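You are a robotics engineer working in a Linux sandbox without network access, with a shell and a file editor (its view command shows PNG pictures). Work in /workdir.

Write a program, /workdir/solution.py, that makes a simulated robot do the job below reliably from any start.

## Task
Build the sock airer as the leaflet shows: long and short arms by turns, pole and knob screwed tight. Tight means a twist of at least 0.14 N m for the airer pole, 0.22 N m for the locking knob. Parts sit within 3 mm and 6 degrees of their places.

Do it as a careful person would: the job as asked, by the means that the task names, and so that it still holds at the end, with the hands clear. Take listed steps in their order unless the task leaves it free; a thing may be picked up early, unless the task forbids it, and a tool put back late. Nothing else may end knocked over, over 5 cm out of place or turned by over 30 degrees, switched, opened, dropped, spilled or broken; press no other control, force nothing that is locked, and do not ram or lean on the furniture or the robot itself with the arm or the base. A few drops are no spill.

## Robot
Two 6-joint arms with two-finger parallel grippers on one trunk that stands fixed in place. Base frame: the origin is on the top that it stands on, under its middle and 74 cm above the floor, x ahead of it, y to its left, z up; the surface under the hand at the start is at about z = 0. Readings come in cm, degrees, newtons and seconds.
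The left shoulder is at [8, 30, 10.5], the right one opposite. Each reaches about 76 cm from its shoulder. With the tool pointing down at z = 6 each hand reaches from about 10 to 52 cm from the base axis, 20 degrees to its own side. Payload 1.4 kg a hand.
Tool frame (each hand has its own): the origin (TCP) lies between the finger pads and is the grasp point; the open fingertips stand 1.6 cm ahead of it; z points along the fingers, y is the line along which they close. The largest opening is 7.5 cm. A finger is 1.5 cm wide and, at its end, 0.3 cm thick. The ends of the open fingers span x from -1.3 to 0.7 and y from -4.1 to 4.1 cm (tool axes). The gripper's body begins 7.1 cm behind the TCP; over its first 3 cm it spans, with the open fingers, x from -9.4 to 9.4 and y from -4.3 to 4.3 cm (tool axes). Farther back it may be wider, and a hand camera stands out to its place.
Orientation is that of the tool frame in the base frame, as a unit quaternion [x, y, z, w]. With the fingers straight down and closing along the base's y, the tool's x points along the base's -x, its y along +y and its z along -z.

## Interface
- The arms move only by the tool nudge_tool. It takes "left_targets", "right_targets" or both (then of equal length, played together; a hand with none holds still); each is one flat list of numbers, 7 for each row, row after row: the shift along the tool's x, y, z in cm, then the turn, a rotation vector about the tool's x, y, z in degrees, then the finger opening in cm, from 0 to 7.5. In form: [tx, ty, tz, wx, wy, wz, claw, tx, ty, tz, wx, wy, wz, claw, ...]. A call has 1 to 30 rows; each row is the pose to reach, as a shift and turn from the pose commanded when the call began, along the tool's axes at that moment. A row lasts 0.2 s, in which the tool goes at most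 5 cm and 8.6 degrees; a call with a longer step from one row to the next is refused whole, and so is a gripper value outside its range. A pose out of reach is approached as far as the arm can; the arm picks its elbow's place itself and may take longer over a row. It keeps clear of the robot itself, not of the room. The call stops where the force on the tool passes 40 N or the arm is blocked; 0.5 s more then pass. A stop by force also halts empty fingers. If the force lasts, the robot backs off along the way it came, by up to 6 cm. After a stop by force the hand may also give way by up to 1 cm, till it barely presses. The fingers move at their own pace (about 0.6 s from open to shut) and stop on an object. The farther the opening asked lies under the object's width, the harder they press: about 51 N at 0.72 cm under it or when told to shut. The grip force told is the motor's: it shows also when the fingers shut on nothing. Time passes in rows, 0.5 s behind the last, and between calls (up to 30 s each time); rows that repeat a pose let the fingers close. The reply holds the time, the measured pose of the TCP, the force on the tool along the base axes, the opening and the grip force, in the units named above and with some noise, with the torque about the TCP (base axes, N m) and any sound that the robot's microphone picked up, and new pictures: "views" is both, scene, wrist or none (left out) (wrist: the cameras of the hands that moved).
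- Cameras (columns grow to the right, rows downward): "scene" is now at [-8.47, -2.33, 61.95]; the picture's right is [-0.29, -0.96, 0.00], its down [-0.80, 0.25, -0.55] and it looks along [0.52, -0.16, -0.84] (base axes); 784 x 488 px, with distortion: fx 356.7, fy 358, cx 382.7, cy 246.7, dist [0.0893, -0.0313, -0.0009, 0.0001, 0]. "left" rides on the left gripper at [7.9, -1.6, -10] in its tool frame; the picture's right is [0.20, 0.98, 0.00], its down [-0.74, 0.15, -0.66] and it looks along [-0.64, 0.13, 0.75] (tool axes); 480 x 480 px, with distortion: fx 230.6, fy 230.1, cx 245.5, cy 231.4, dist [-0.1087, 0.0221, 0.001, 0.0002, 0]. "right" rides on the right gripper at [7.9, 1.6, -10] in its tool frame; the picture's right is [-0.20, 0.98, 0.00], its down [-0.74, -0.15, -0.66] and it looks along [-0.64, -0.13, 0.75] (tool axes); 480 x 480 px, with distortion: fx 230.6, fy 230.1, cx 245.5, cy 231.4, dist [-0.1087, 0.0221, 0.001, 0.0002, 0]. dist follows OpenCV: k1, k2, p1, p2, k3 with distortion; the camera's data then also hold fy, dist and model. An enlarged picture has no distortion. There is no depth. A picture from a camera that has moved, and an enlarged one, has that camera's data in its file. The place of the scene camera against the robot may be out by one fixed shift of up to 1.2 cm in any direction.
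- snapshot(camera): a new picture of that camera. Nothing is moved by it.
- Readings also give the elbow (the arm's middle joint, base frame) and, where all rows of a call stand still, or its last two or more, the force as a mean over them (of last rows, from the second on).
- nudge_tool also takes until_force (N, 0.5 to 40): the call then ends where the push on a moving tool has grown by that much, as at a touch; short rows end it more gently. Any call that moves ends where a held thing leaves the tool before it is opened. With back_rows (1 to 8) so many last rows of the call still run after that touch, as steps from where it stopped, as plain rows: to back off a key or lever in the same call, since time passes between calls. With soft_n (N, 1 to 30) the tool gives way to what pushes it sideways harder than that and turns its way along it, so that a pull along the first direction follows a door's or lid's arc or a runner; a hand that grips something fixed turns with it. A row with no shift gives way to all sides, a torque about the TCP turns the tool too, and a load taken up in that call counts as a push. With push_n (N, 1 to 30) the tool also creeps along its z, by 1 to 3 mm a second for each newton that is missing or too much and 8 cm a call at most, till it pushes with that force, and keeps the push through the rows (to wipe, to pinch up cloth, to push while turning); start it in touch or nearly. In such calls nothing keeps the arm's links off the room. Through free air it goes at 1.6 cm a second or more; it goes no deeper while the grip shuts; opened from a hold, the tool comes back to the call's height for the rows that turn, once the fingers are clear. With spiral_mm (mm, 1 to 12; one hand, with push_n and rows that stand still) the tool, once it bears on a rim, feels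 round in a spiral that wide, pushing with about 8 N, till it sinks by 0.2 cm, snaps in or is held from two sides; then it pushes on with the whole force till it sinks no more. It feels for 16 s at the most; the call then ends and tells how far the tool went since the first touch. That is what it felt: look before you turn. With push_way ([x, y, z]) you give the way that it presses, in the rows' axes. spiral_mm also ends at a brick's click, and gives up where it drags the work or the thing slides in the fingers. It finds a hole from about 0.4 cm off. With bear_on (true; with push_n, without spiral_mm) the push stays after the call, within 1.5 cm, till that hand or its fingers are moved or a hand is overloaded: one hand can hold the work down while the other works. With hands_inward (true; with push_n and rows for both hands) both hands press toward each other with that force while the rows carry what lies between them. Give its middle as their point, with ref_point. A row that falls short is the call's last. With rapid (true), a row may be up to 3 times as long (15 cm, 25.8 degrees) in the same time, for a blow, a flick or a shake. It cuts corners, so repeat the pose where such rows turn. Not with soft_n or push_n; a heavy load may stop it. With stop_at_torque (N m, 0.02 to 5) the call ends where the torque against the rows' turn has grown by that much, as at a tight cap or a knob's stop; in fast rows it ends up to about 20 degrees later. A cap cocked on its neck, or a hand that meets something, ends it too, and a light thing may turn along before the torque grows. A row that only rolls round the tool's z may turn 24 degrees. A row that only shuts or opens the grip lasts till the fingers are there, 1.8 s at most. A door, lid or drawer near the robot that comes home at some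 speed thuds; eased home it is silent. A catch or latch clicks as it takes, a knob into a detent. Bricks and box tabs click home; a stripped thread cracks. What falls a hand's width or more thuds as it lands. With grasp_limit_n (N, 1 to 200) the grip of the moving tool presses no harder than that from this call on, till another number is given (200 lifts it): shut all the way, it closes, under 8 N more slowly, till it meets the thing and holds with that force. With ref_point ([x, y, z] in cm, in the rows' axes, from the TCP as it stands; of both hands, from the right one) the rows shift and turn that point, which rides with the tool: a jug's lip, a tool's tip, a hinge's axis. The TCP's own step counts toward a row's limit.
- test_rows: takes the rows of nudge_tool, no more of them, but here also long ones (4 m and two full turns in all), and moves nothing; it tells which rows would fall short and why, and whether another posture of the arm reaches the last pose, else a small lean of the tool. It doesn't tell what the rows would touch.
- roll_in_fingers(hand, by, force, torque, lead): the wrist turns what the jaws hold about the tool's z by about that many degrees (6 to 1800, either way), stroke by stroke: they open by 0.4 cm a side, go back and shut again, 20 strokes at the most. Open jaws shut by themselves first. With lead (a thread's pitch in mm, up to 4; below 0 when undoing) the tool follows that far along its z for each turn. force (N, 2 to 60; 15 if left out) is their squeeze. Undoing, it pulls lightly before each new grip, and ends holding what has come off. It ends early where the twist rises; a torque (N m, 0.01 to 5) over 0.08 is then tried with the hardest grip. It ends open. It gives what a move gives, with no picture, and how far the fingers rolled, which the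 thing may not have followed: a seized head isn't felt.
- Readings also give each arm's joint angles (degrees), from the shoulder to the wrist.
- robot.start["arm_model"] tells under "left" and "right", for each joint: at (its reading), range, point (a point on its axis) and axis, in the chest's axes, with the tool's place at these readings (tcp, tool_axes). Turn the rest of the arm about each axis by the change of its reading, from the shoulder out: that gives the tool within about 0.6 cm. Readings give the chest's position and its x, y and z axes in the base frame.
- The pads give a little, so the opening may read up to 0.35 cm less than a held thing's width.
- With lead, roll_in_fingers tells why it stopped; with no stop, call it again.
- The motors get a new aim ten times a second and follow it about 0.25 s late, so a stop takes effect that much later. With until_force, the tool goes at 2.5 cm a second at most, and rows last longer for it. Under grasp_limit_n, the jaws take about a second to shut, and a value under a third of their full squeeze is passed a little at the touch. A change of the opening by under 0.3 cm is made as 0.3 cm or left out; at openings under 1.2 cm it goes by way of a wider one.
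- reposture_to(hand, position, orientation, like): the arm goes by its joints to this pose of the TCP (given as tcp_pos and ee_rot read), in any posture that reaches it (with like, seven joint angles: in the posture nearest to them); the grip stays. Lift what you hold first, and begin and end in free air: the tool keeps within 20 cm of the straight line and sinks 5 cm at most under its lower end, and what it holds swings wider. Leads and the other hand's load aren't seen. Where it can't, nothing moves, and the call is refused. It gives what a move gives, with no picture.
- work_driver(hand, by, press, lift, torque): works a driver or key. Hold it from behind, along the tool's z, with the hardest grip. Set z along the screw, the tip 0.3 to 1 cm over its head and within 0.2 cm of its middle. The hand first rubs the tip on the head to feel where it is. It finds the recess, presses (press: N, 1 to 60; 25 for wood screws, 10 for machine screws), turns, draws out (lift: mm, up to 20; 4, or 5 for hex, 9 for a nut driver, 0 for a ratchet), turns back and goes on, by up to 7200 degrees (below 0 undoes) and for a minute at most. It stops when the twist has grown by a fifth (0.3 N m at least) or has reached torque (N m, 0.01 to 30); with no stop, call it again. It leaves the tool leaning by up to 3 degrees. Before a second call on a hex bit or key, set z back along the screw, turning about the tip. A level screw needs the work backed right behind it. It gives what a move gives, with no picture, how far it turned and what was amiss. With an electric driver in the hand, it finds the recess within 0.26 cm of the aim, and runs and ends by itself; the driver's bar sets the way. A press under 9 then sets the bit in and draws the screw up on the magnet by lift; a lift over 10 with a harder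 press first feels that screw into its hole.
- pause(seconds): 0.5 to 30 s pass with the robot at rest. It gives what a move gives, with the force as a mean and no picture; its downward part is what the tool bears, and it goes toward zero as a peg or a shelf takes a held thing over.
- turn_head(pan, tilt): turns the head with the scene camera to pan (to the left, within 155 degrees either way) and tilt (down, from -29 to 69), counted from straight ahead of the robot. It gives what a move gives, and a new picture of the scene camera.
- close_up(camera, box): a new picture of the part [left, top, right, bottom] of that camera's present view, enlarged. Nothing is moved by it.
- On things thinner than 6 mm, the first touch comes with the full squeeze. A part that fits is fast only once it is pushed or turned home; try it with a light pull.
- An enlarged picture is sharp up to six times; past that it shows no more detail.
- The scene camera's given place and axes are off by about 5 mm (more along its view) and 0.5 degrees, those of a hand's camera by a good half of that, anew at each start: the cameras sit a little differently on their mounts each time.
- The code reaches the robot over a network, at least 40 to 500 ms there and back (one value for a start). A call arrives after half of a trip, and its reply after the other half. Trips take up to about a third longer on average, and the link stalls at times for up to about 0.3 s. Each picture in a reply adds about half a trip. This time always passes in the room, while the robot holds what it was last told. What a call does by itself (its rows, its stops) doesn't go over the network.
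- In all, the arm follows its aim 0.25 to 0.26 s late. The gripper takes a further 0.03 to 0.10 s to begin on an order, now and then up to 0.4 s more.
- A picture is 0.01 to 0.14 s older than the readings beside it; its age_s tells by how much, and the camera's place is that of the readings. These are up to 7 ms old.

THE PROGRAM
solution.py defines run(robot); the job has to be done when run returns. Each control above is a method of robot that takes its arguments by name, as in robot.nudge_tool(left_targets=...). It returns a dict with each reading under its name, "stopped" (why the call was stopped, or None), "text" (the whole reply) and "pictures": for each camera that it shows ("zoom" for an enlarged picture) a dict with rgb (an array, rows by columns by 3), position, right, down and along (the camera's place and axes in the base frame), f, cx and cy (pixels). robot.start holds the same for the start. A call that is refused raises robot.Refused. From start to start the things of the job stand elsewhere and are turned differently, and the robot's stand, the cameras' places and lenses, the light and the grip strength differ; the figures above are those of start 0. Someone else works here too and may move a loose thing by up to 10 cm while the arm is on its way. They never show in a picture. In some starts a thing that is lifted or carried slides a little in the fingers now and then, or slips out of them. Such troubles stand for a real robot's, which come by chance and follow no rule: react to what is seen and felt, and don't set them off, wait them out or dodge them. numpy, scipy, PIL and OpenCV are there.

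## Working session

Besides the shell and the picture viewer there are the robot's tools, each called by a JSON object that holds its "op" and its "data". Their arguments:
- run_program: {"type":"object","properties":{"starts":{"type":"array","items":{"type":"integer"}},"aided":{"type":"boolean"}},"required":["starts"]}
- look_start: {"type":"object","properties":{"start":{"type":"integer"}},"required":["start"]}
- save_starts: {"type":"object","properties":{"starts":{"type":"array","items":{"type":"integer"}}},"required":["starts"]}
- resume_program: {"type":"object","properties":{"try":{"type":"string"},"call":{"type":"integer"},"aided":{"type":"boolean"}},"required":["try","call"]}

Start 0 reads:
time_s: 0.0
left_tcp_pos: [39.77, 29.76, 13.21]
left_ee_rot: [-0.003, 1.0, -0.003, 0.001]
left_contact_force: [0.2, 0.1, -0.5]
left_wrist_torque: [-0.04, 0.0, 0.01]
left_opening: 7.49
left_grip_force: 0.0
left_joint angles: [0.2, 24.8, 0.0, 72.7, 82.4, 89.8, 0.5]
left_elbow: [19.09, 29.9, 34.5]
right_tcp_pos: [21.77, -51.04, 13.08]
right_ee_rot: [0.004, 1.0, -0.003, -0.002]
right_contact_force: [0.3, -0.4, -0.7]
right_wrist_torque: [0.01, 0.01, 0.03]
right_opening: 7.49
right_grip_force: 0.1
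right_joint angles: [-46.0, 4.1, 0.0, 99.1, 76.7, 90.5, -45.6]
right_elbow: [8.69, -32.78, 36.8]
chest position: [0.0, 0.02, 10.52]
chest axes: [[1.0, 0.0, 0.0], [0.0, 1.0, 0.0], [0.0, 0.0, 1.0]]
head pan, tilt: [-17.1, 56.7]
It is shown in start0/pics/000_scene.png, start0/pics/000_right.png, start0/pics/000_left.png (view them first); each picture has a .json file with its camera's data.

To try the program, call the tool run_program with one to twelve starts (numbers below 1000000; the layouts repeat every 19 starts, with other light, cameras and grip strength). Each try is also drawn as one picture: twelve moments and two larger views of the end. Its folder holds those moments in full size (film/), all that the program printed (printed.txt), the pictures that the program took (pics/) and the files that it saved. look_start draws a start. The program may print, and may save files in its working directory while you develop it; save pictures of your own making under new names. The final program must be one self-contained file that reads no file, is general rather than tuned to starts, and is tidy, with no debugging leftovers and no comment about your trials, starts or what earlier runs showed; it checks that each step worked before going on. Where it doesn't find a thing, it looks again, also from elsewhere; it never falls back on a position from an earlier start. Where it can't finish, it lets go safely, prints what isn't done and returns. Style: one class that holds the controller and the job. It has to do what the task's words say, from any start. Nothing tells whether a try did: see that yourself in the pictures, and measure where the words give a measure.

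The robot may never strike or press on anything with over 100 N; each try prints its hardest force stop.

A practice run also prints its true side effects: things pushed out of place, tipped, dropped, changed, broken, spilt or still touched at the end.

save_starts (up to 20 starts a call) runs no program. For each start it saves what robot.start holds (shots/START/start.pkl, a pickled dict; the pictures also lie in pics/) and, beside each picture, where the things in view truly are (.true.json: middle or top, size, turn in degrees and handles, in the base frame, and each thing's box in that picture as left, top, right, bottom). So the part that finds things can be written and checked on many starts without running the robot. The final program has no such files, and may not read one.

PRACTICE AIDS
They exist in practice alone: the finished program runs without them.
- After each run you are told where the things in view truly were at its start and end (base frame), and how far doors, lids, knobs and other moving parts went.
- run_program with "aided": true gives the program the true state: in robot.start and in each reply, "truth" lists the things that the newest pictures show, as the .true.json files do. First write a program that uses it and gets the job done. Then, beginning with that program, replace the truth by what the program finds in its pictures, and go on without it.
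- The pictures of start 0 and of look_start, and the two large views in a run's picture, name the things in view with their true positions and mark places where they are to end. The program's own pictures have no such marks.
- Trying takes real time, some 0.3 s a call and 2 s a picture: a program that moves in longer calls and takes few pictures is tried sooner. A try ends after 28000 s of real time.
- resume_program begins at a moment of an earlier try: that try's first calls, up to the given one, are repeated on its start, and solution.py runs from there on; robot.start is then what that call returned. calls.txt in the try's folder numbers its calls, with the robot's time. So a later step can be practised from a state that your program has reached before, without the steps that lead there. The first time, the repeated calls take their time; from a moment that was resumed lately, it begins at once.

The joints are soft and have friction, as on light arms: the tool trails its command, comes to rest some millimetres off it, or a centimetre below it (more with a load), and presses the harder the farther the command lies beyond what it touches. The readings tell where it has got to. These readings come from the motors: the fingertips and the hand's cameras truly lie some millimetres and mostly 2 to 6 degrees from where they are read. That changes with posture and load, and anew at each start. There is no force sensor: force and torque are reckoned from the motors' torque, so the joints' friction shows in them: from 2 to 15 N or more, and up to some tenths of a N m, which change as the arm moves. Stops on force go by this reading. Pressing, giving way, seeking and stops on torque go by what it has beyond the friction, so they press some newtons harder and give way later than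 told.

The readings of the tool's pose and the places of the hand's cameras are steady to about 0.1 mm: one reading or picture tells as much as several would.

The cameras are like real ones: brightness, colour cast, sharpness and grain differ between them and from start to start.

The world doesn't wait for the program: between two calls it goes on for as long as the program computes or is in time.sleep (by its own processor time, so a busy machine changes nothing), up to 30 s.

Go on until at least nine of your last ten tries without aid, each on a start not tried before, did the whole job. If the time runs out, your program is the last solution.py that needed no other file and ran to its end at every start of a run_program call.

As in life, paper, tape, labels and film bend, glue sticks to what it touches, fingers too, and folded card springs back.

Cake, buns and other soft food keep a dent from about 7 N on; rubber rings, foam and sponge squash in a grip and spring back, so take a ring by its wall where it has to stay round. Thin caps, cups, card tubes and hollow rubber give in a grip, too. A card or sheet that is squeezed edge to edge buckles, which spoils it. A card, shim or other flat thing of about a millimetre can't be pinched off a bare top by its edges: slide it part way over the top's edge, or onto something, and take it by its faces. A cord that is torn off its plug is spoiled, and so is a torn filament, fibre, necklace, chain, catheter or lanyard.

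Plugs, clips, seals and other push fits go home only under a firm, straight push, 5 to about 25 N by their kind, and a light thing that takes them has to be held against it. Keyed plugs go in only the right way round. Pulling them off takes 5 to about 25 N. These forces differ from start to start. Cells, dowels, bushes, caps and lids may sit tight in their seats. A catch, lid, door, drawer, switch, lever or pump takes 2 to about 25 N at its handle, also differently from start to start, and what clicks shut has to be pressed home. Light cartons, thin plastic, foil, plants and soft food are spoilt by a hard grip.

```bash
cd /workdir; ls -laR . | head -50; cat start0/pics/*.json
```

```text
.:
total 16
drwxr-xr-x  4 agent agent 4096 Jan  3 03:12 .
drwxr-xr-x 22 root  root  4096 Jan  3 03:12 ..
drwxr-xr-x  2 agent agent 4096 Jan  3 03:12 pics
drwxr-xr-x  3 agent agent 4096 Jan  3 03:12 start0

./pics:
total 8
drwxr-xr-x 2 agent agent 4096 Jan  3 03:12 .
drwxr-xr-x 4 agent agent 4096 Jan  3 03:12 ..

./start0:
total 12
drwxr-xr-x 3 agent agent 4096 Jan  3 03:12 .
drwxr-xr-x 4 agent agent 4096 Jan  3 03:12 ..
drwxr-xr-x 2 agent agent 4096 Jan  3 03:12 pics

./start0/pics:
total 1024
drwxr-xr-x 2 agent agent   4096 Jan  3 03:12 .
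drwxr-xr-x 3 agent agent   4096 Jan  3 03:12 ..
-rw-r--r-- 1 agent agent    270 Jan  1  1970 000_left.json
-rw-r--r-- 1 agent agent 229790 Jan  1  1970 000_left.png
-rw-r--r-- 1 agent agent    272 Jan  1  1970 000_right.json
-rw-r--r-- 1 agent agent 292908 Jan  1  1970 000_right.png
-rw-r--r-- 1 agent agent    275 Jan  1  1970 000_scene.json
-rw-r--r-- 1 agent agent 498510 Jan  1  1970 000_scene.png
{"position": [31.8, 28.05, 23.2], "right": [-0.2087, 0.978, -0.0046], "down": [0.7364, 0.1602, 0.6572], "along": [0.6435, 0.1338, -0.7537], "f": 230.6, "cx": 245.5, "cy": 231.4, "fy": 230.1, "dist": [-0.1087, 0.0221, 0.001, 0.0002, 0], "model": "radial", "age_s": 0.052}{"position": [14.06, -49.31, 23.06], "right": [0.2085, 0.978, -0.0079], "down": [0.7404, -0.1526, 0.6546], "along": [0.639, -0.1422, -0.756], "f": 230.6, "cx": 245.5, "cy": 231.4, "fy": 230.1, "dist": [-0.1087, 0.0221, 0.001, 0.0002, 0], "model": "radial", "age_s": 0.018}{"position": [-8.47, -2.33, 61.95], "right": [-0.2946, -0.9556, 0.0], "down": [-0.7987, 0.2462, -0.5491], "along": [0.5247, -0.1618, -0.8358], "f": 356.7, "cx": 382.7, "cy": 246.7, "fy": 358.0, "dist": [0.0893, -0.0313, -0.0009, 0.0001, 0], "model": "radial", "age_s": 0.036}
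```

View /workdir/start0/pics/000_scene.png

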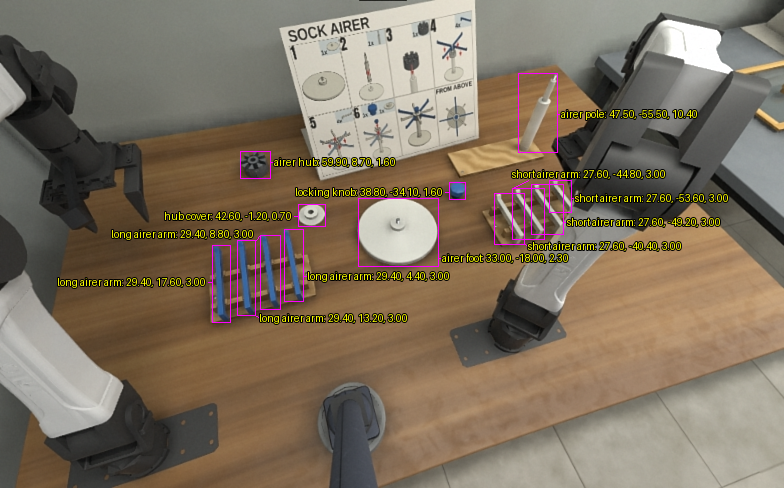

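View /workdir/start0/pics/000_right.png

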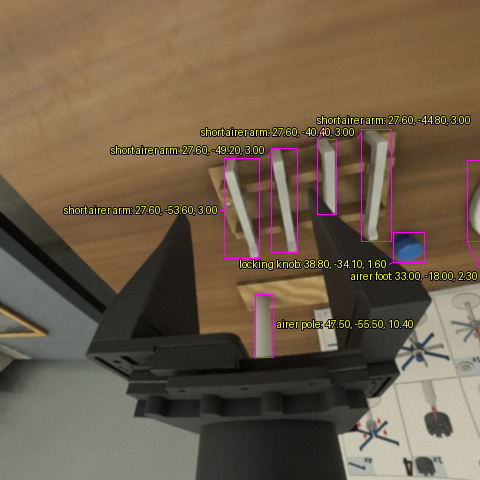

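View /workdir/start0/pics/000_left.png

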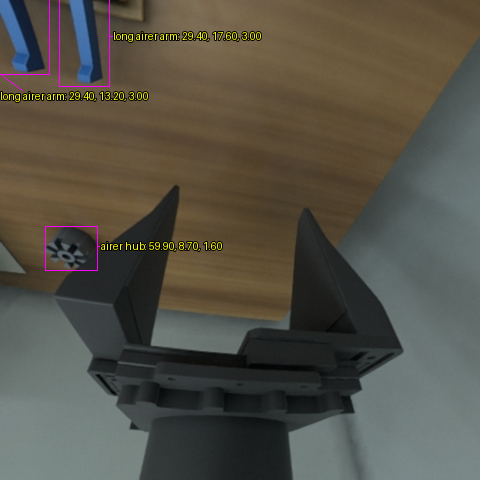

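{"op": "save_starts", "data": {"starts": [0,1,2,3,4,5,6,7,8,9,10,11,12,13,14,15,16,17,18]}}

```text
shots/0: start.pkl, pics/000_scene.true.json, pics/000_right.true.json, pics/000_left.true.json
shots/1: start.pkl, pics/000_scene.true.json, pics/000_right.true.json, pics/000_left.true.json
shots/2: start.pkl, pics/000_scene.true.json, pics/000_right.true.json, pics/000_left.true.json
shots/3: start.pkl, pics/000_scene.true.json, pics/000_right.true.json, pics/000_left.true.json
shots/4: start.pkl, pics/000_scene.true.json, pics/000_right.true.json, pics/000_left.true.json
shots/5: start.pkl, pics/000_scene.true.json, pics/000_right.true.json, pics/000_left.true.json
shots/6: start.pkl, pics/000_scene.true.json, pics/000_right.true.json, pics/000_left.true.json
shots/7: start.pkl, pics/000_scene.true.json, pics/000_right.true.json, pics/000_left.true.json
shots/8: start.pkl, pics/000_scene.true.json, pics/000_right.true.json, pics/000_left.true.json
shots/9: start.pkl, pics/000_scene.true.json, pics/000_right.true.json, pics/000_left.true.json
shots/10: start.pkl, pics/000_scene.true.json, pics/000_right.true.json, pics/000_left.true.json
shots/11: start.pkl, pics/000_scene.true.json, pics/000_right.true.json, pics/000_left.true.json
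shots/12: start.pkl, pics/000_scene.true.json, pics/000_right.true.json, pics/000_left.true.json
shots/13: start.pkl, pics/000_scene.true.json, pics/000_right.true.json, pics/000_left.true.json
shots/14: start.pkl, pics/000_scene.true.json, pics/000_right.true.json, pics/000_left.true.json
shots/15: start.pkl, pics/000_scene.true.json, pics/000_right.true.json, pics/000_left.true.json
shots/16: start.pkl, pics/000_scene.true.json, pics/000_right.true.json, pics/000_left.true.json
shots/17: start.pkl, pics/000_scene.true.json, pics/000_right.true.json, pics/000_left.true.json
shots/18: start.pkl, pics/000_scene.true.json, pics/000_right.true.json, pics/000_left.true.json
```

```bash
cd /workdir; nproc; free -g; python3 -c "import cv2,scipy,numpy,sys;print(cv2.__version__,scipy.__version__,numpy.__version__,sys.version)"; pip list 2>/dev/null | head -60
```

```text
2
               total        used        free      shared  buff/cache   available
Mem:               3           0           3           0           0           3
Swap:              0           0           0
4.12.0 1.16.1 2.3.5 3.13.15 (main, Aug  5 2026, 12:25:43) [GCC 15.3.0]
```

```bash
cd /workdir; ls shots/0 shots/0/pics; cat shots/0/pics/000_scene.true.json; python3 -c "
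import pickle
s=pickle.load(open('shots/0/start.pkl','rb'))
for k,v in s.items():
    if k=='pictures':
        for c,p in v.items(): print(c,{a:(b if a!='rgb' else b.shape) for a,b in p.items()})
    else: print(k,repr(v))
"
```

```text
shots/0:
pics
start.pkl

shots/0/pics:
000_left.json
000_left.png
000_left.true.json
000_right.json
000_right.png
000_right.true.json
000_scene.json
000_scene.png
000_scene.true.json
{"time_s": 0.0, "things": [{"name": "airer hub", "centre": [59.9, 8.7, 1.6], "size": [5.7, 5.7, 3.2], "yaw": 8.0, "tilt": 0, "foot_top_z": [0.0, 3.2], "box": [240, 151, 270, 178]}, {"name": "long airer arm", "centre": [29.4, 17.6, 3.0], "size": [14.2, 0.9, 3.8], "yaw": 0.0, "tilt": 0, "foot_top_z": [1.1, 4.9], "box": [212, 245, 230, 322]}, {"name": "long airer arm", "centre": [29.4, 13.2, 3.0], "size": [14.2, 0.9, 3.8], "yaw": 0.0, "tilt": 0, "foot_top_z": [1.1, 4.9], "box": [237, 240, 255, 315]}, {"name": "long airer arm", "centre": [29.4, 8.8, 3.0], "size": [14.2, 0.9, 3.8], "yaw": 0.0, "tilt": 0, "foot_top_z": [1.1, 4.9], "box": [260, 235, 280, 309]}, {"name": "long airer arm", "centre": [29.4, 4.4, 3.0], "size": [14.2, 0.9, 3.8], "yaw": 0.0, "tilt": 0, "foot_top_z": [1.1, 4.9], "box": [284, 229, 303, 301]}, {"name": "short airer arm", "centre": [27.6, -40.4, 3.0], "size": [10.8, 0.9, 3.8], "yaw": 0.0, "tilt": 0, "foot_top_z": [1.1, 4.9], "box": [494, 193, 524, 244]}, {"name": "short airer arm", "centre": [27.6, -44.8, 3.0], "size": [10.8, 0.9, 3.8], "yaw": 0.0, "tilt": 0, "foot_top_z": [1.1, 4.9], "box": [512, 188, 544, 239]}, {"name": "short airer arm", "centre": [27.6, -49.2, 3.0], "size": [10.8, 0.9, 3.8], "yaw": 0.0, "tilt": 0, "foot_top_z": [1.1, 4.9], "box": [531, 184, 563, 234]}, {"name": "short airer arm", "centre": [27.6, -53.6, 3.0], "size": [10.8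, 0.9, 3.8], "yaw": 0.0, "tilt": 0, "foot_top_z": [1.1, 4.9], "box": [549, 180, 571, 212]}, {"name": "hub cover", "centre": [42.6, -1.2, 0.7], "size": [5.8, 5.5, 1.3], "yaw": -16.0, "tilt": 0, "foot_top_z": [0.0, 1.3], "box": [298, 204, 325, 226]}, {"name": "airer pole", "centre": [47.5, -55.5, 10.4], "size": [2.5, 2.5, 18.8], "yaw": -90.0, "tilt": 0, "foot_top_z": [1.0, 19.9], "box": [518, 73, 557, 152]}, {"name": "locking knob", "centre": [38.8, -34.1, 1.6], "size": [3.4, 3.4, 3.1], "yaw": -72.0, "tilt": 0, "foot_top_z": [0.0, 3.1], "box": [449, 182, 465, 199]}, {"name": "airer foot", "centre": [33.0, -18.0, 2.3], "size": [17.0, 17.0, 4.6], "yaw": -90.0, "tilt": 0, "foot_top_z": [0.0, 4.6], "box": [358, 198, 438, 266]}]}stopped None
text 'time_s: 0.0\nleft_tcp_pos: [39.77, 29.76, 13.21]\nleft_ee_rot: [-0.003, 1.0, -0.003, 0.001]\nleft_contact_force: [0.2, 0.1, -0.5]\nleft_wrist_torque: [-0.04, 0.0, 0.01]\nleft_opening: 7.49\nleft_grip_force: 0.0\nleft_joint angles: [0.2, 24.8, 0.0, 72.7, 82.4, 89.8, 0.5]\nleft_elbow: [19.09, 29.9, 34.5]\nright_tcp_pos: [21.77, -51.04, 13.08]\nright_ee_rot: [0.004, 1.0, -0.003, -0.002]\nright_contact_force: [0.3, -0.4, -0.7]\nright_wrist_torque: [0.01, 0.01, 0.03]\nright_opening: 7.49\nright_grip_force: 0.1\nright_joint angles: [-46.0, 4.1, 0.0, 99.1, 76.7, 90.5, -45.6]\nright_elbow: [8.69, -32.78, 36.8]\nchest position: [0.0, 0.02, 10.52]\nchest axes: [[1.0, 0.0, 0.0], [0.0, 1.0, 0.0], [0.0, 0.0, 1.0]]\nhead pan, tilt: [-17.1, 56.7]'
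time_s 0.0
left_tcp_pos [39.77, 29.76, 13.21]
left_ee_rot [-0.003, 1.0, -0.003, 0.001]
left_contact_force [0.2, 0.1, -0.5]
left_wrist_torque [-0.04, 0.0, 0.01]
left_opening 7.49
left_grip_force 0.0
left_joint angles [0.2, 24.8, 0.0, 72.7, 82.4, 89.8, 0.5]
left_elbow [19.09, 29.9, 34.5]
right_tcp_pos [21.77, -51.04, 13.08]
right_ee_rot [0.004, 1.0, -0.003, -0.002]
right_contact_force [0.3, -0.4, -0.7]
right_wrist_torque [0.01, 0.01, 0.03]
right_opening 7.49
right_grip_force 0.1
right_joint angles [-46.0, 4.1, 0.0, 99.1, 76.7, 90.5, -45.6]
right_elbow [8.69, -32.78, 36.8]
chest position [0.0, 0.02, 10.52]
chest axes [[1.0, 0.0, 0.0], [0.0, 1.0, 0.0], [0.0, 0.0, 1.0]]
head pan, tilt [-17.1, 56.7]
scene {'position': array([-8.47, -2.33, 61.95]), 'right': array([-0.2946, -0.9556,  0.    ]), 'down': array([-0.7987,  0.2462, -0.5491]), 'along': array([ 0.5247, -0.1618, -0.8358]), 'f': 356.7, 'cx': 382.7, 'cy': 246.7, 'fy': 358.0, 'dist': array([ 0.0893, -0.0313, -0.0009,  0.0001,  0.    ]), 'model': 'radial', 'age_s': 0.036, 'rgb': (488, 784, 3)}
right {'position': array([ 14.06, -49.31,  23.06]), 'right': array([ 0.2085,  0.978 , -0.0079]), 'down': array([ 0.7404, -0.1526,  0.6546]), 'along': array([ 0.639 , -0.1422, -0.756 ]), 'f': 230.6, 'cx': 245.5, 'cy': 231.4, 'fy': 230.1, 'dist': array([-0.1087,  0.0221,  0.001 ,  0.0002,  0.    ]), 'model': 'radial', 'age_s': 0.018, 'rgb': (480, 480, 3)}
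left {'position': array([31.8 , 28.05, 23.2 ]), 'right': array([-0.2087,  0.978 , -0.0046]), 'down': array([0.7364, 0.1602, 0.6572]), 'along': array([ 0.6435,  0.1338, -0.7537]), 'f': 230.6, 'cx': 245.5, 'cy': 231.4, 'fy': 230.1, 'dist': array([-0.1087,  0.0221,  0.001 ,  0.0002,  0.    ]), 'model': 'radial', 'age_s': 0.052, 'rgb': (480, 480, 3)}
arm_model {'left': {'at': [0.23, 24.77, 0.0, 72.68, 82.44, 89.75, 0.55], 'range': [[-148.0, 173.0], [-88.0, 118.0], [0.0, 0.0], [2.0, 175.0], [-88.0, 88.0], [2.0, 178.0], [-118.0, 118.0]], 'point': [[6.0, 30.0, -4.09], [8.0, 29.99, 0.0], [8.0, 29.99, 0.0], [19.06, 29.94, 23.98], [44.13, 29.84, 26.75], [48.09, 29.83, 19.36], [44.15, 29.83, 15.82]], 'axis': [[0.0, 0.0, -1.0], [0.004, 1.0, 0.0], [0.0, 0.0, 0.0], [0.004, 1.0, 0.0], [0.004, 1.0, 0.0], [1.0, -0.004, 0.0019], [-0.0019, 0.0044, 1.0]], 'slides': [False, False, False, False, False, False, False], 'tcp': [39.78, 29.75, 2.71], 'tool_axes': [[-1.0, -0.0055, -0.0019], [-0.0055, 1.0, -0.0044], [0.0019, -0.0044, -1.0]]}, 'right': {'at': [-45.96, 4.12, 0.0, 99.06, 76.69, 90.46, -45.61], 'range': [[-148.0, 173.0], [-88.0, 118.0], [0.0, 0.0], [2.0, 175.0], [-88.0, 88.0], [2.0, 178.0], [-118.0, 118.0]], 'point': [[6.0, -30.0, -4.09], [7.39, -31.44, 0.0], [7.39, -31.44, 0.0], [8.71, -32.8, 26.34], [26.24, -50.93, 26.59], [29.0, -53.79, 19.2], [26.24, -50.97, 15.66]], 'axis': [[0.0, 0.0, 1.0], [0.7189, 0.6951, 0.0], [0.0, 0.0, 0.0], [0.7189, 0.6951, 0.0], [0.7189, 0.6951, 0.0], [-0.6951, 0.7189, -0.0023], [-0.0042, -0.0073, -1.0]], 'slides': [False, False, False, False, False, False, False], 'tcp': [21.78, -51.04, 2.58], 'tool_axes': [[-1.0, 0.0063, 0.0041], [0.0062, 1.0, -0.0073], [-0.0042, -0.0073, -1.0]]}}
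```

```bash
cd /workdir; python3 -c "
import pickle,cv2,numpy as np
ims=[]
for i in range(19):
    s=pickle.load(open(f'shots/{i}/start.pkl','rb'))
    im=s['pictures']['scene']['rgb'][:,:,::-1].copy()
    cv2.putText(im,str(i),(10,30),0,1,(0,0,255),2)
    ims.append(im)
ims.append(ims[0]*0)
for k in range(4):
    sub=ims[k*6:k*6+6]
    while len(sub)<6: sub.append(ims[-1])
    cv2.imwrite(f'pics/m{k}.png',np.vstack([np.hstack(sub[j*2:j*2+2]) for j in range(3)]))
"
```

```text
(no output)
```

View /workdir/pics/m0.png

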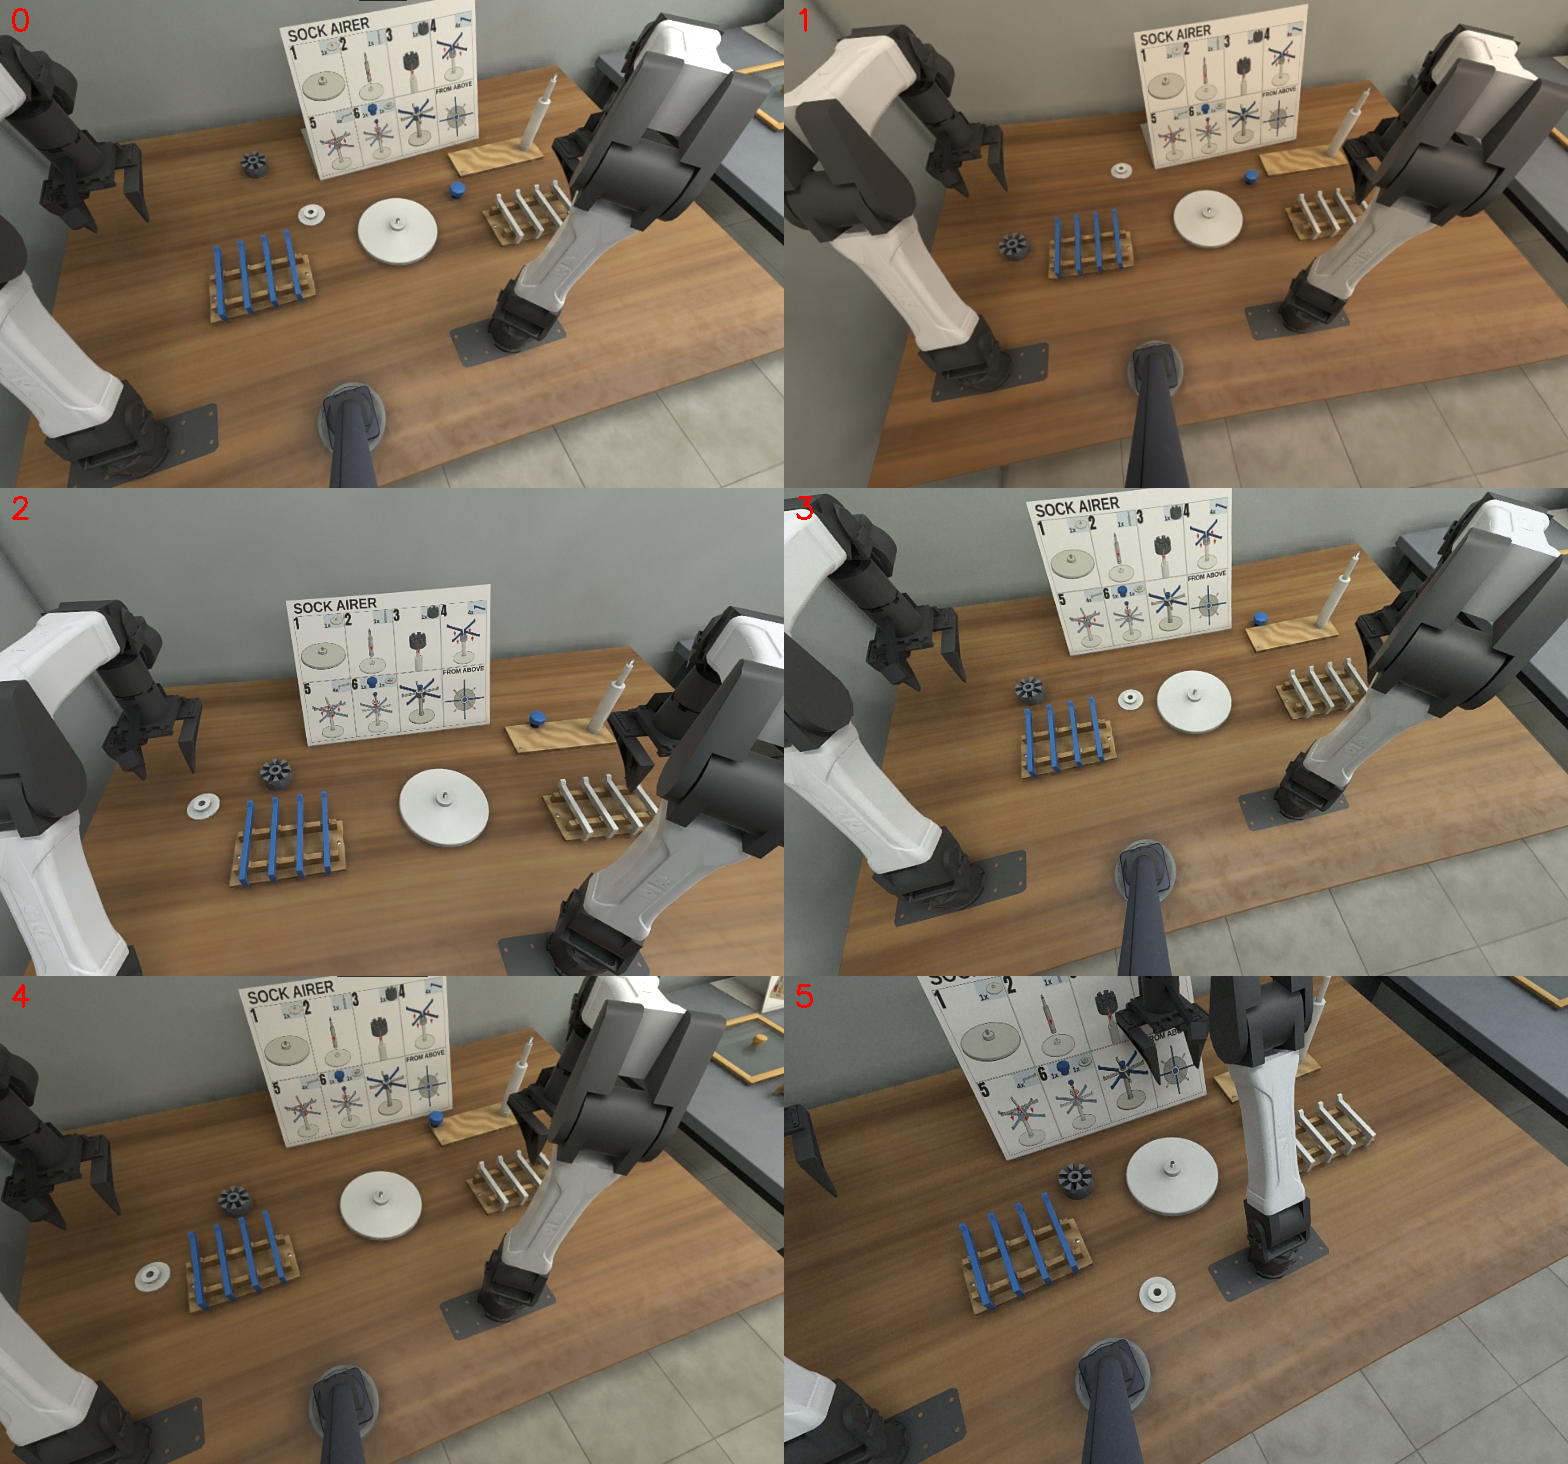

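View /workdir/pics/m1.png

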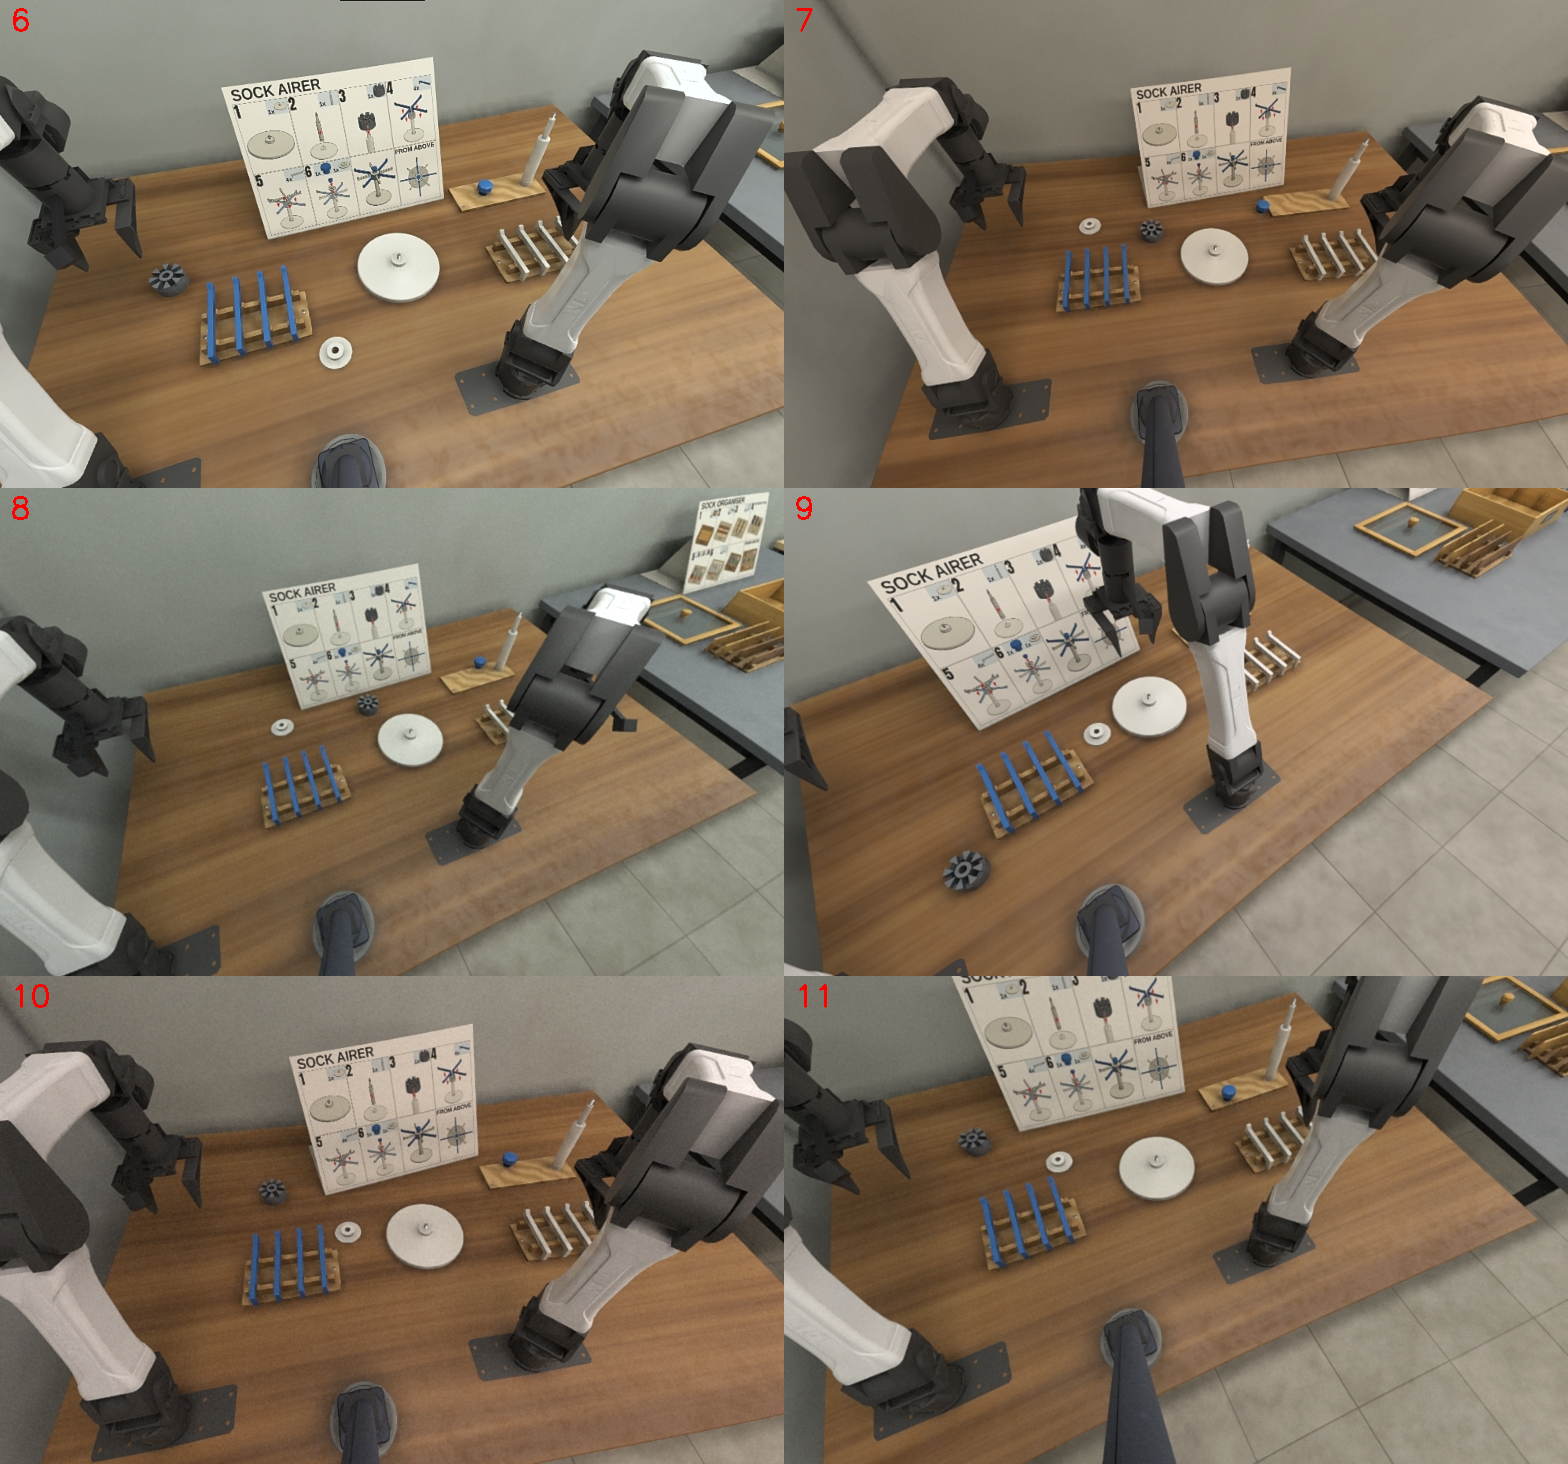

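```bash
cd /workdir; python3 -c "
import json,pickle
for i in range(19):
    t=json.load(open(f'shots/{i}/pics/000_scene.true.json'))['things']
    s=pickle.load(open(f'shots/{i}/start.pkl','rb'))
    print(i,s['left_tcp_pos'],s['right_tcp_pos'],s['head pan, tilt'],s['pictures']['scene']['position'],s['pictures']['scene']['f'])
    d={}
    for o in t: d.setdefault(o['name'],[]).append(o)
    for n in sorted(d):
        o=d[n]
        print('   ',n,len(o),o[0]['centre'],o[-1]['centre'] if len(o)>1 else '',o[0]['size'],o[0]['yaw'])
"
```

```text
0 [39.77, 29.76, 13.21] [21.77, -51.04, 13.08] [-17.1, 56.7] [-8.47 -2.33 61.95] 356.7
    airer foot 1 [33.0, -18.0, 2.3]  [17.0, 17.0, 4.6] -90.0
    airer hub 1 [59.9, 8.7, 1.6]  [5.7, 5.7, 3.2] 8.0
    airer pole 1 [47.5, -55.5, 10.4]  [2.5, 2.5, 18.8] -90.0
    hub cover 1 [42.6, -1.2, 0.7]  [5.8, 5.5, 1.3] -16.0
    locking knob 1 [38.8, -34.1, 1.6]  [3.4, 3.4, 3.1] -72.0
    long airer arm 4 [29.4, 17.6, 3.0] [29.4, 4.4, 3.0] [14.2, 0.9, 3.8] 0.0
    short airer arm 4 [27.6, -40.4, 3.0] [27.6, -53.6, 3.0] [10.8, 0.9, 3.8] 0.0
1 [39.89, 29.75, 12.99] [23.69, -49.58, 13.1] [-9.6, 59.0] [-8.52 -1.26 61.65] 302.5
    airer foot 1 [33.0, -18.0, 2.3]  [17.0, 17.0, 4.6] -90.0
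    airer hub 1 [32.0, 27.7, 1.6]  [5.7, 5.7, 3.2] 15.0
    airer pole 1 [47.5, -55.5, 10.4]  [2.5, 2.5, 18.8] -90.0
    hub cover 1 [53.0, 1.6, 0.7]  [5.8, 5.5, 1.3] 59.0
    leaflet 1 [63.4, -27.7, 13.3]  [42.0, 19.3, 26.5] -85.0
    locking knob 1 [43.0, -31.9, 1.6]  [3.4, 3.4, 3.1] 154.0
    long airer arm 4 [29.4, 17.6, 3.0] [29.4, 4.4, 3.0] [14.2, 0.9, 3.8] 0.0
    short airer arm 4 [27.6, -40.4, 3.0] [27.6, -53.6, 3.0] [10.8, 0.9, 3.8] 0.0
2 [39.89, 29.74, 11.95] [25.06, -48.5, 13.17] [-7.8, 46.3] [-6.99 -1.24 63.5 ] 385.4
    airer foot 1 [33.0, -18.0, 2.3]  [17.0, 17.0, 4.6] -90.0
    airer hub 1 [44.3, 13.8, 1.6]  [5.7, 5.7, 3.2] -62.0
    airer pole 1 [47.5, -55.5, 10.4]  [2.5, 2.5, 18.8] -90.0
    hub cover 1 [39.7, 27.4, 0.7]  [5.8, 5.5, 1.3] -124.0
    locking knob 1 [50.9, -43.9, 2.6]  [3.4, 3.4, 3.1] 172.0
    long airer arm 4 [29.4, 17.6, 3.0] [29.4, 4.4, 3.0] [14.2, 0.9, 3.8] 0.0
    short airer arm 4 [27.6, -40.4, 3.0] [27.6, -53.6, 3.0] [10.8, 0.9, 3.8] 0.0
3 [39.85, 29.72, 13.48] [21.79, -50.99, 12.94] [-13.5, 60.5] [-8.83 -1.71 61.44] 320.3
    airer foot 1 [33.0, -18.0, 2.3]  [17.0, 17.0, 4.6] -90.0
    airer hub 1 [43.6, 17.6, 1.6]  [5.7, 5.7, 3.2] 95.0
    airer pole 1 [47.5, -55.5, 10.4]  [2.5, 2.5, 18.8] -90.0
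    hub cover 1 [37.1, -4.0, 0.7]  [5.8, 5.5, 1.3] 50.0
    locking knob 1 [52.7, -41.3, 1.6]  [3.4, 3.4, 3.1] 107.0
    long airer arm 4 [29.4, 17.6, 3.0] [29.4, 4.4, 3.0] [14.2, 0.9, 3.8] 0.0
    short airer arm 4 [27.6, -40.4, 3.0] [27.6, -53.6, 3.0] [10.8, 0.9, 3.8] 0.0
4 [39.92, 29.71, 11.94] [24.26, -49.04, 13.1] [-20.4, 56.8] [-8.62 -2.74 61.94] 361.9
    airer foot 1 [33.0, -18.0, 2.3]  [17.0, 17.0, 4.6] -90.0
    airer hub 1 [43.2, 9.7, 1.6]  [5.7, 5.7, 3.2] 16.0
    airer pole 1 [47.5, -55.5, 10.4]  [2.5, 2.5, 18.8] -90.0
    hub cover 1 [32.6, 26.0, 0.7]  [5.8, 5.5, 1.3] 126.0
    locking knob 1 [50.1, -38.3, 2.6]  [3.4, 3.4, 3.1] 86.0
    long airer arm 4 [29.4, 17.6, 3.0] [29.4, 4.4, 3.0] [14.2, 0.9, 3.8] 0.0
    short airer arm 4 [27.6, -40.4, 3.0] [27.6, -53.6, 3.0] [10.8, 0.9, 3.8] 0.0
5 [39.95, 29.71, 11.74] [39.99, -29.81, 13.08] [-25.9, 61.6] [-9.5  -3.16 61.3 ] 397.1
    airer foot 1 [28.0, -23.0, 2.3]  [17.0, 17.0, 4.6] -90.0
    airer hub 1 [33.7, -6.6, 1.6]  [5.7, 5.7, 3.2] -26.0
    airer pole 1 [42.5, -60.5, 10.4]  [2.5, 2.5, 18.8] -90.0
    hub cover 1 [8.7, -10.7, 0.7]  [5.8, 5.5, 1.3] -91.0
    leaflet 1 [53.4, -18.0, 13.3]  [42.0, 19.3, 26.5] -92.0
    locking knob 1 [33.1, -43.2, 1.6]  [3.4, 3.4, 3.1] 92.0
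    long airer arm 4 [24.4, 12.6, 3.0] [24.4, -0.6, 3.0] [14.2, 0.9, 3.8] 0.0
    short airer arm 4 [22.6, -45.4, 3.0] [22.6, -58.6, 3.0] [10.8, 0.9, 3.8] 0.0
6 [39.67, 29.73, 13.22] [22.59, -50.39, 13.13] [-16.7, 52.2] [-7.92 -2.43 62.59] 360.8
    airer foot 1 [33.0, -18.0, 2.3]  [17.0, 17.0, 4.6] -90.0
    airer hub 1 [41.7, 25.7, 1.6]  [5.7, 5.7, 3.2] -17.0
    airer pole 1 [47.5, -55.5, 10.4]  [2.5, 2.5, 18.8] -90.0
    hub cover 1 [18.7, -1.7, 0.7]  [5.8, 5.5, 1.3] 68.0
    locking knob 1 [47.5, -44.4, 2.6]  [3.4, 3.4, 3.1] 70.0
    long airer arm 4 [29.4, 17.6, 3.0] [29.4, 4.4, 3.0] [14.2, 0.9, 3.8] 0.0
    short airer arm 4 [27.6, -40.4, 3.0] [27.6, -53.6, 3.0] [10.8, 0.9, 3.8] 0.0
7 [39.88, 29.72, 13.19] [21.79, -51.09, 13.11] [-7.2, 53.7] [-7.8  -1.05 62.38] 294.0
    airer foot 1 [33.0, -18.0, 2.3]  [17.0, 17.0, 4.6] -90.0
    airer hub 1 [42.4, -3.1, 1.6]  [5.7, 5.7, 3.2] -71.0
    airer pole 1 [47.5, -55.5, 10.4]  [2.5, 2.5, 18.8] -90.0
    hub cover 1 [47.7, 13.5, 0.7]  [5.8, 5.5, 1.3] 171.0
    locking knob 1 [46.6, -35.0, 1.6]  [3.4, 3.4, 3.1] 37.0
    long airer arm 4 [29.4, 17.6, 3.0] [29.4, 4.4, 3.0] [14.2, 0.9, 3.8] 0.0
    short airer arm 4 [27.6, -40.4, 3.0] [27.6, -53.6, 3.0] [10.8, 0.9, 3.8] 0.0
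8 [39.76, 29.71, 13.17] [15.88, -54.0, 13.12] [-22.0, 51.7] [-8.11 -3.18 62.66] 293.3
    airer foot 1 [33.0, -28.0, 2.3]  [17.0, 17.0, 4.6] -90.0
    airer hub 1 [47.9, -21.8, 1.6]  [5.7, 5.7, 3.2] -177.0
    airer pole 1 [47.5, -65.5, 10.4]  [2.5, 2.5, 18.8] -90.0
    hub cover 1 [50.0, 2.4, 0.7]  [5.8, 5.5, 1.3] 124.0
    locking knob 1 [50.8, -60.4, 2.6]  [3.4, 3.4, 3.1] -82.0
    long airer arm 4 [29.4, 7.6, 3.0] [29.4, -5.6, 3.0] [14.2, 0.9, 3.8] 0.0
    short airer arm 4 [27.6, -50.4, 3.0] [27.6, -63.6, 3.0] [10.8, 0.9, 3.8] 0.0
9 [39.86, 29.71, 13.25] [39.81, -29.76, 13.1] [-34.5, 56.5] [-9.49 -4.48 61.98] 331.8
    airer foot 1 [33.0, -28.0, 2.3]  [17.0, 17.0, 4.6] -90.0
    airer hub 1 [20.2, 15.7, 1.6]  [5.7, 5.7, 3.2] 176.0
    airer pole 1 [47.5, -65.5, 10.4]  [2.5, 2.5, 18.8] -90.0
    hub cover 1 [33.2, -14.5, 0.7]  [5.8, 5.5, 1.3] 94.0
    leaflet 1 [58.7, -14.7, 13.3]  [42.0, 19.3, 26.5] -87.0
    locking knob 1 [38.5, -54.9, 1.6]  [3.4, 3.4, 3.1] 31.0
    long airer arm 4 [29.4, 7.6, 3.0] [29.4, -5.6, 3.0] [14.2, 0.9, 3.8] 0.0
    short airer arm 4 [27.6, -50.4, 3.0] [27.6, -63.6, 3.0] [10.8, 0.9, 3.8] 0.0
10 [39.64, 29.7, 13.18] [21.96, -50.76, 13.13] [-9.6, 53.2] [-7.78 -1.39 62.45] 339.0
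    airer foot 1 [33.0, -18.0, 2.3]  [17.0, 17.0, 4.6] -90.0
    airer hub 1 [50.8, 15.0, 1.6]  [5.7, 5.7, 3.2] -21.0
    airer pole 1 [47.5, -55.5, 10.4]  [2.5, 2.5, 18.8] -90.0
    hub cover 1 [36.9, -1.3, 0.7]  [5.8, 5.5, 1.3] 10.0
    locking knob 1 [50.5, -44.1, 2.6]  [3.4, 3.4, 3.1] 47.0
    long airer arm 4 [29.4, 17.6, 3.0] [29.4, 4.4, 3.0] [14.2, 0.9, 3.8] 0.0
    short airer arm 4 [27.6, -40.4, 3.0] [27.6, -53.6, 3.0] [10.8, 0.9, 3.8] 0.0
11 [39.91, 29.73, 13.17] [22.84, -50.24, 13.13] [-23.2, 62.6] [-9.5  -2.79 61.18] 329.7
    airer foot 1 [33.0, -18.0, 2.3]  [17.0, 17.0, 4.6] -90.0
    airer hub 1 [54.6, 17.5, 1.6]  [5.7, 5.7, 3.2] -70.0
    airer pole 1 [47.5, -55.5, 10.4]  [2.5, 2.5, 18.8] -90.0
    hub cover 1 [43.3, 1.8, 0.7]  [5.8, 5.5, 1.3] 48.0
    locking knob 1 [45.4, -42.3, 2.6]  [3.4, 3.4, 3.1] 139.0
    long airer arm 4 [29.4, 17.6, 3.0] [29.4, 4.4, 3.0] [14.2, 0.9, 3.8] 0.0
    short airer arm 4 [27.6, -40.4, 3.0] [27.6, -53.6, 3.0] [10.8, 0.9, 3.8] 0.0
12 [39.61, 29.72, 13.22] [39.81, -29.74, 13.12] [-16.9, 57.1] [-8.5  -2.28 61.9 ] 359.7
    airer foot 1 [28.0, -23.0, 2.3]  [17.0, 17.0, 4.6] -90.0
    airer hub 1 [45.9, 9.9, 1.6]  [5.7, 5.7, 3.2] 0.0
    airer pole 1 [42.5, -60.5, 10.4]  [2.5, 2.5, 18.8] -90.0
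    hub cover 1 [32.1, 18.4, 0.7]  [5.8, 5.5, 1.3] 169.0
    leaflet 1 [53.6, -20.2, 13.3]  [42.0, 19.3, 26.5] -98.0
    locking knob 1 [33.6, -39.7, 1.6]  [3.4, 3.4, 3.1] -121.0
    long airer arm 4 [24.4, 12.6, 3.0] [24.4, -0.6, 3.0] [14.2, 0.9, 3.8] 0.0
    short airer arm 4 [22.6, -45.4, 3.0] [22.6, -58.6, 3.0] [10.8, 0.9, 3.8] 0.0
13 [39.88, 29.73, 13.17] [22.68, -50.39, 13.14] [-21.5, 49.9] [-7.89 -3.19 62.93] 320.6
    airer foot 1 [33.0, -18.0, 2.3]  [17.0, 17.0, 4.6] -90.0
    airer hub 1 [23.0, 27.2, 1.6]  [5.7, 5.7, 3.2] 173.0
    airer pole 1 [47.5, -55.5, 10.4]  [2.5, 2.5, 18.8] -90.0
    hub cover 1 [41.8, -3.2, 0.7]  [5.8, 5.5, 1.3] -14.0
    locking knob 1 [34.0, -43.5, 1.5]  [3.4, 3.4, 3.1] 55.0
    long airer arm 4 [29.4, 17.6, 3.0] [29.4, 4.4, 3.0] [14.2, 0.9, 3.8] 0.0
    short airer arm 4 [27.6, -40.4, 3.0] [27.6, -53.6, 3.0] [10.8, 0.9, 3.8] 0.0
14 [39.85, 29.74, 13.22] [24.1, -49.25, 13.15] [-10.6, 56.6] [-8.23 -1.44 61.97] 356.8
    airer foot 1 [33.0, -18.0, 2.3]  [17.0, 17.0, 4.6] -90.0
    airer hub 1 [42.4, 6.5, 1.6]  [5.7, 5.7, 3.2] -67.0
    airer pole 1 [47.5, -55.5, 10.4]  [2.5, 2.5, 18.8] -90.0
    hub cover 1 [35.0, 27.2, 0.7]  [5.8, 5.5, 1.3] -168.0
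    locking knob 1 [39.0, -34.8, 1.6]  [3.4, 3.4, 3.1] -172.0
    long airer arm 4 [29.4, 17.6, 3.0] [29.4, 4.4, 3.0] [14.2, 0.9, 3.8] 0.0
    short airer arm 4 [27.6, -40.4, 3.0] [27.6, -53.6, 3.0] [10.8, 0.9, 3.8] 0.0
15 [39.87, 29.74, 12.21] [39.93, -29.76, 13.08] [-25.8, 61.6] [-9.5  -3.14 61.3 ] 375.6
    airer foot 1 [28.0, -23.0, 2.3]  [17.0, 17.0, 4.6] -90.0
    airer hub 1 [32.6, 19.8, 1.6]  [5.7, 5.7, 3.2] -153.0
    airer pole 1 [42.5, -60.5, 10.4]  [2.5, 2.5, 18.8] -90.0
    hub cover 1 [33.5, -9.0, 0.7]  [5.8, 5.5, 1.3] -15.0
    leaflet 1 [58.2, -17.0, 13.3]  [42.0, 19.3, 26.5] -88.0
    locking knob 1 [35.4, -39.0, 1.6]  [3.4, 3.4, 3.1] 8.0
    long airer arm 4 [24.4, 12.6, 3.0] [24.4, -0.6, 3.0] [14.2, 0.9, 3.8] 0.0
    short airer arm 4 [22.6, -45.4, 3.0] [22.6, -58.6, 3.0] [10.8, 0.9, 3.8] 0.0
16 [39.76, 29.72, 13.27] [39.72, -29.81, 13.18] [-18.7, 51.4] [-7.91 -2.74 62.72] 304.0
    airer foot 1 [33.0, -28.0, 2.3]  [17.0, 17.0, 4.6] -90.0
    airer hub 1 [42.6, 14.6, 1.6]  [5.7, 5.7, 3.2] 119.0
    airer pole 1 [47.5, -65.5, 10.4]  [2.5, 2.5, 18.8] -90.0
    hub cover 1 [42.6, -13.9, 0.7]  [5.8, 5.5, 1.3] 1.0
    leaflet 1 [63.3, -29.0, 13.3]  [42.0, 19.3, 26.5] -91.0
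    locking knob 1 [38.8, -40.6, 1.6]  [3.4, 3.4, 3.1] 152.0
    long airer arm 4 [29.4, 7.6, 3.0] [29.4, -5.6, 3.0] [14.2, 0.9, 3.8] 0.0
    short airer arm 4 [27.6, -50.4, 3.0] [27.6, -63.6, 3.0] [10.8, 0.9, 3.8] 0.0
17 [39.87, 29.76, 13.17] [39.82, -29.78, 13.1] [-26.9, 61.4] [-9.53 -3.28 61.34] 359.2
    airer foot 1 [33.0, -28.0, 2.3]  [17.0, 17.0, 4.6] -90.0
    airer hub 1 [42.5, 2.9, 1.6]  [5.7, 5.7, 3.2] 158.0
    airer pole 1 [47.5, -65.5, 10.4]  [2.5, 2.5, 18.8] -90.0
    hub cover 1 [15.9, -11.3, 0.7]  [5.8, 5.5, 1.3] -68.0
    leaflet 1 [63.6, -20.9, 13.3]  [42.0, 19.3, 26.5] -90.0
    locking knob 1 [49.1, -48.7, 2.6]  [3.4, 3.4, 3.1] -5.0
    long airer arm 4 [29.4, 7.6, 3.0] [29.4, -5.6, 3.0] [14.2, 0.9, 3.8] 0.0
    short airer arm 4 [27.6, -50.4, 3.0] [27.6, -63.6, 3.0] [10.8, 0.9, 3.8] 0.0
18 [39.88, 29.74, 13.2] [23.48, -49.71, 13.15] [-11.9, 55.0] [-8.08 -1.67 62.18] 380.9
    airer foot 1 [33.0, -18.0, 2.3]  [17.0, 17.0, 4.6] -90.0
    airer hub 1 [60.2, 15.3, 1.6]  [5.7, 5.7, 3.2] 158.0
    airer pole 1 [47.5, -55.5, 10.4]  [2.5, 2.5, 18.8] -90.0
    hub cover 1 [44.1, 9.4, 0.7]  [5.8, 5.5, 1.3] -135.0
    locking knob 1 [49.9, -30.8, 1.6]  [3.4, 3.4, 3.1] 153.0
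    long airer arm 4 [29.4, 17.6, 3.0] [29.4, 4.4, 3.0] [14.2, 0.9, 3.8] 0.0
    short airer arm 4 [27.6, -40.4, 3.0] [27.6, -53.6, 3.0] [10.8, 0.9, 3.8] 0.0
```

```bash
cd /workdir; cat > solution.py <<'E'
import numpy as np, cv2
def run(robot):
    print(robot.start.get('truth'))
    def z(name,box,cam='scene'):
        r=robot.close_up(camera=cam,box=box)
        p=r['pictures']['zoom']
        print(name,{a:(b if a!='rgb' else b.shape) for a,b in p.items()}, r['text'])
        cv2.imwrite(name+'.png',p['rgb'][:,:,::-1])
    z('leaf',[275,85,505,265])
    z('leaf1',[285,105,395,190])
    z('leaf2',[385,95,495,180])
    z('leaf3',[295,175,405,260])
    z('leaf4',[385,165,495,250])
    z('hub',[245,260,305,315])
    z('cover',[175,290,235,345])
    z('foot',[390,270,500,370])
    z('long',[220,290,360,410])
    z('short',[535,275,665,365])
    z('pole',[560,160,670,270])
    z('knob',[505,200,575,260])
E
```

```text
(no output)
```

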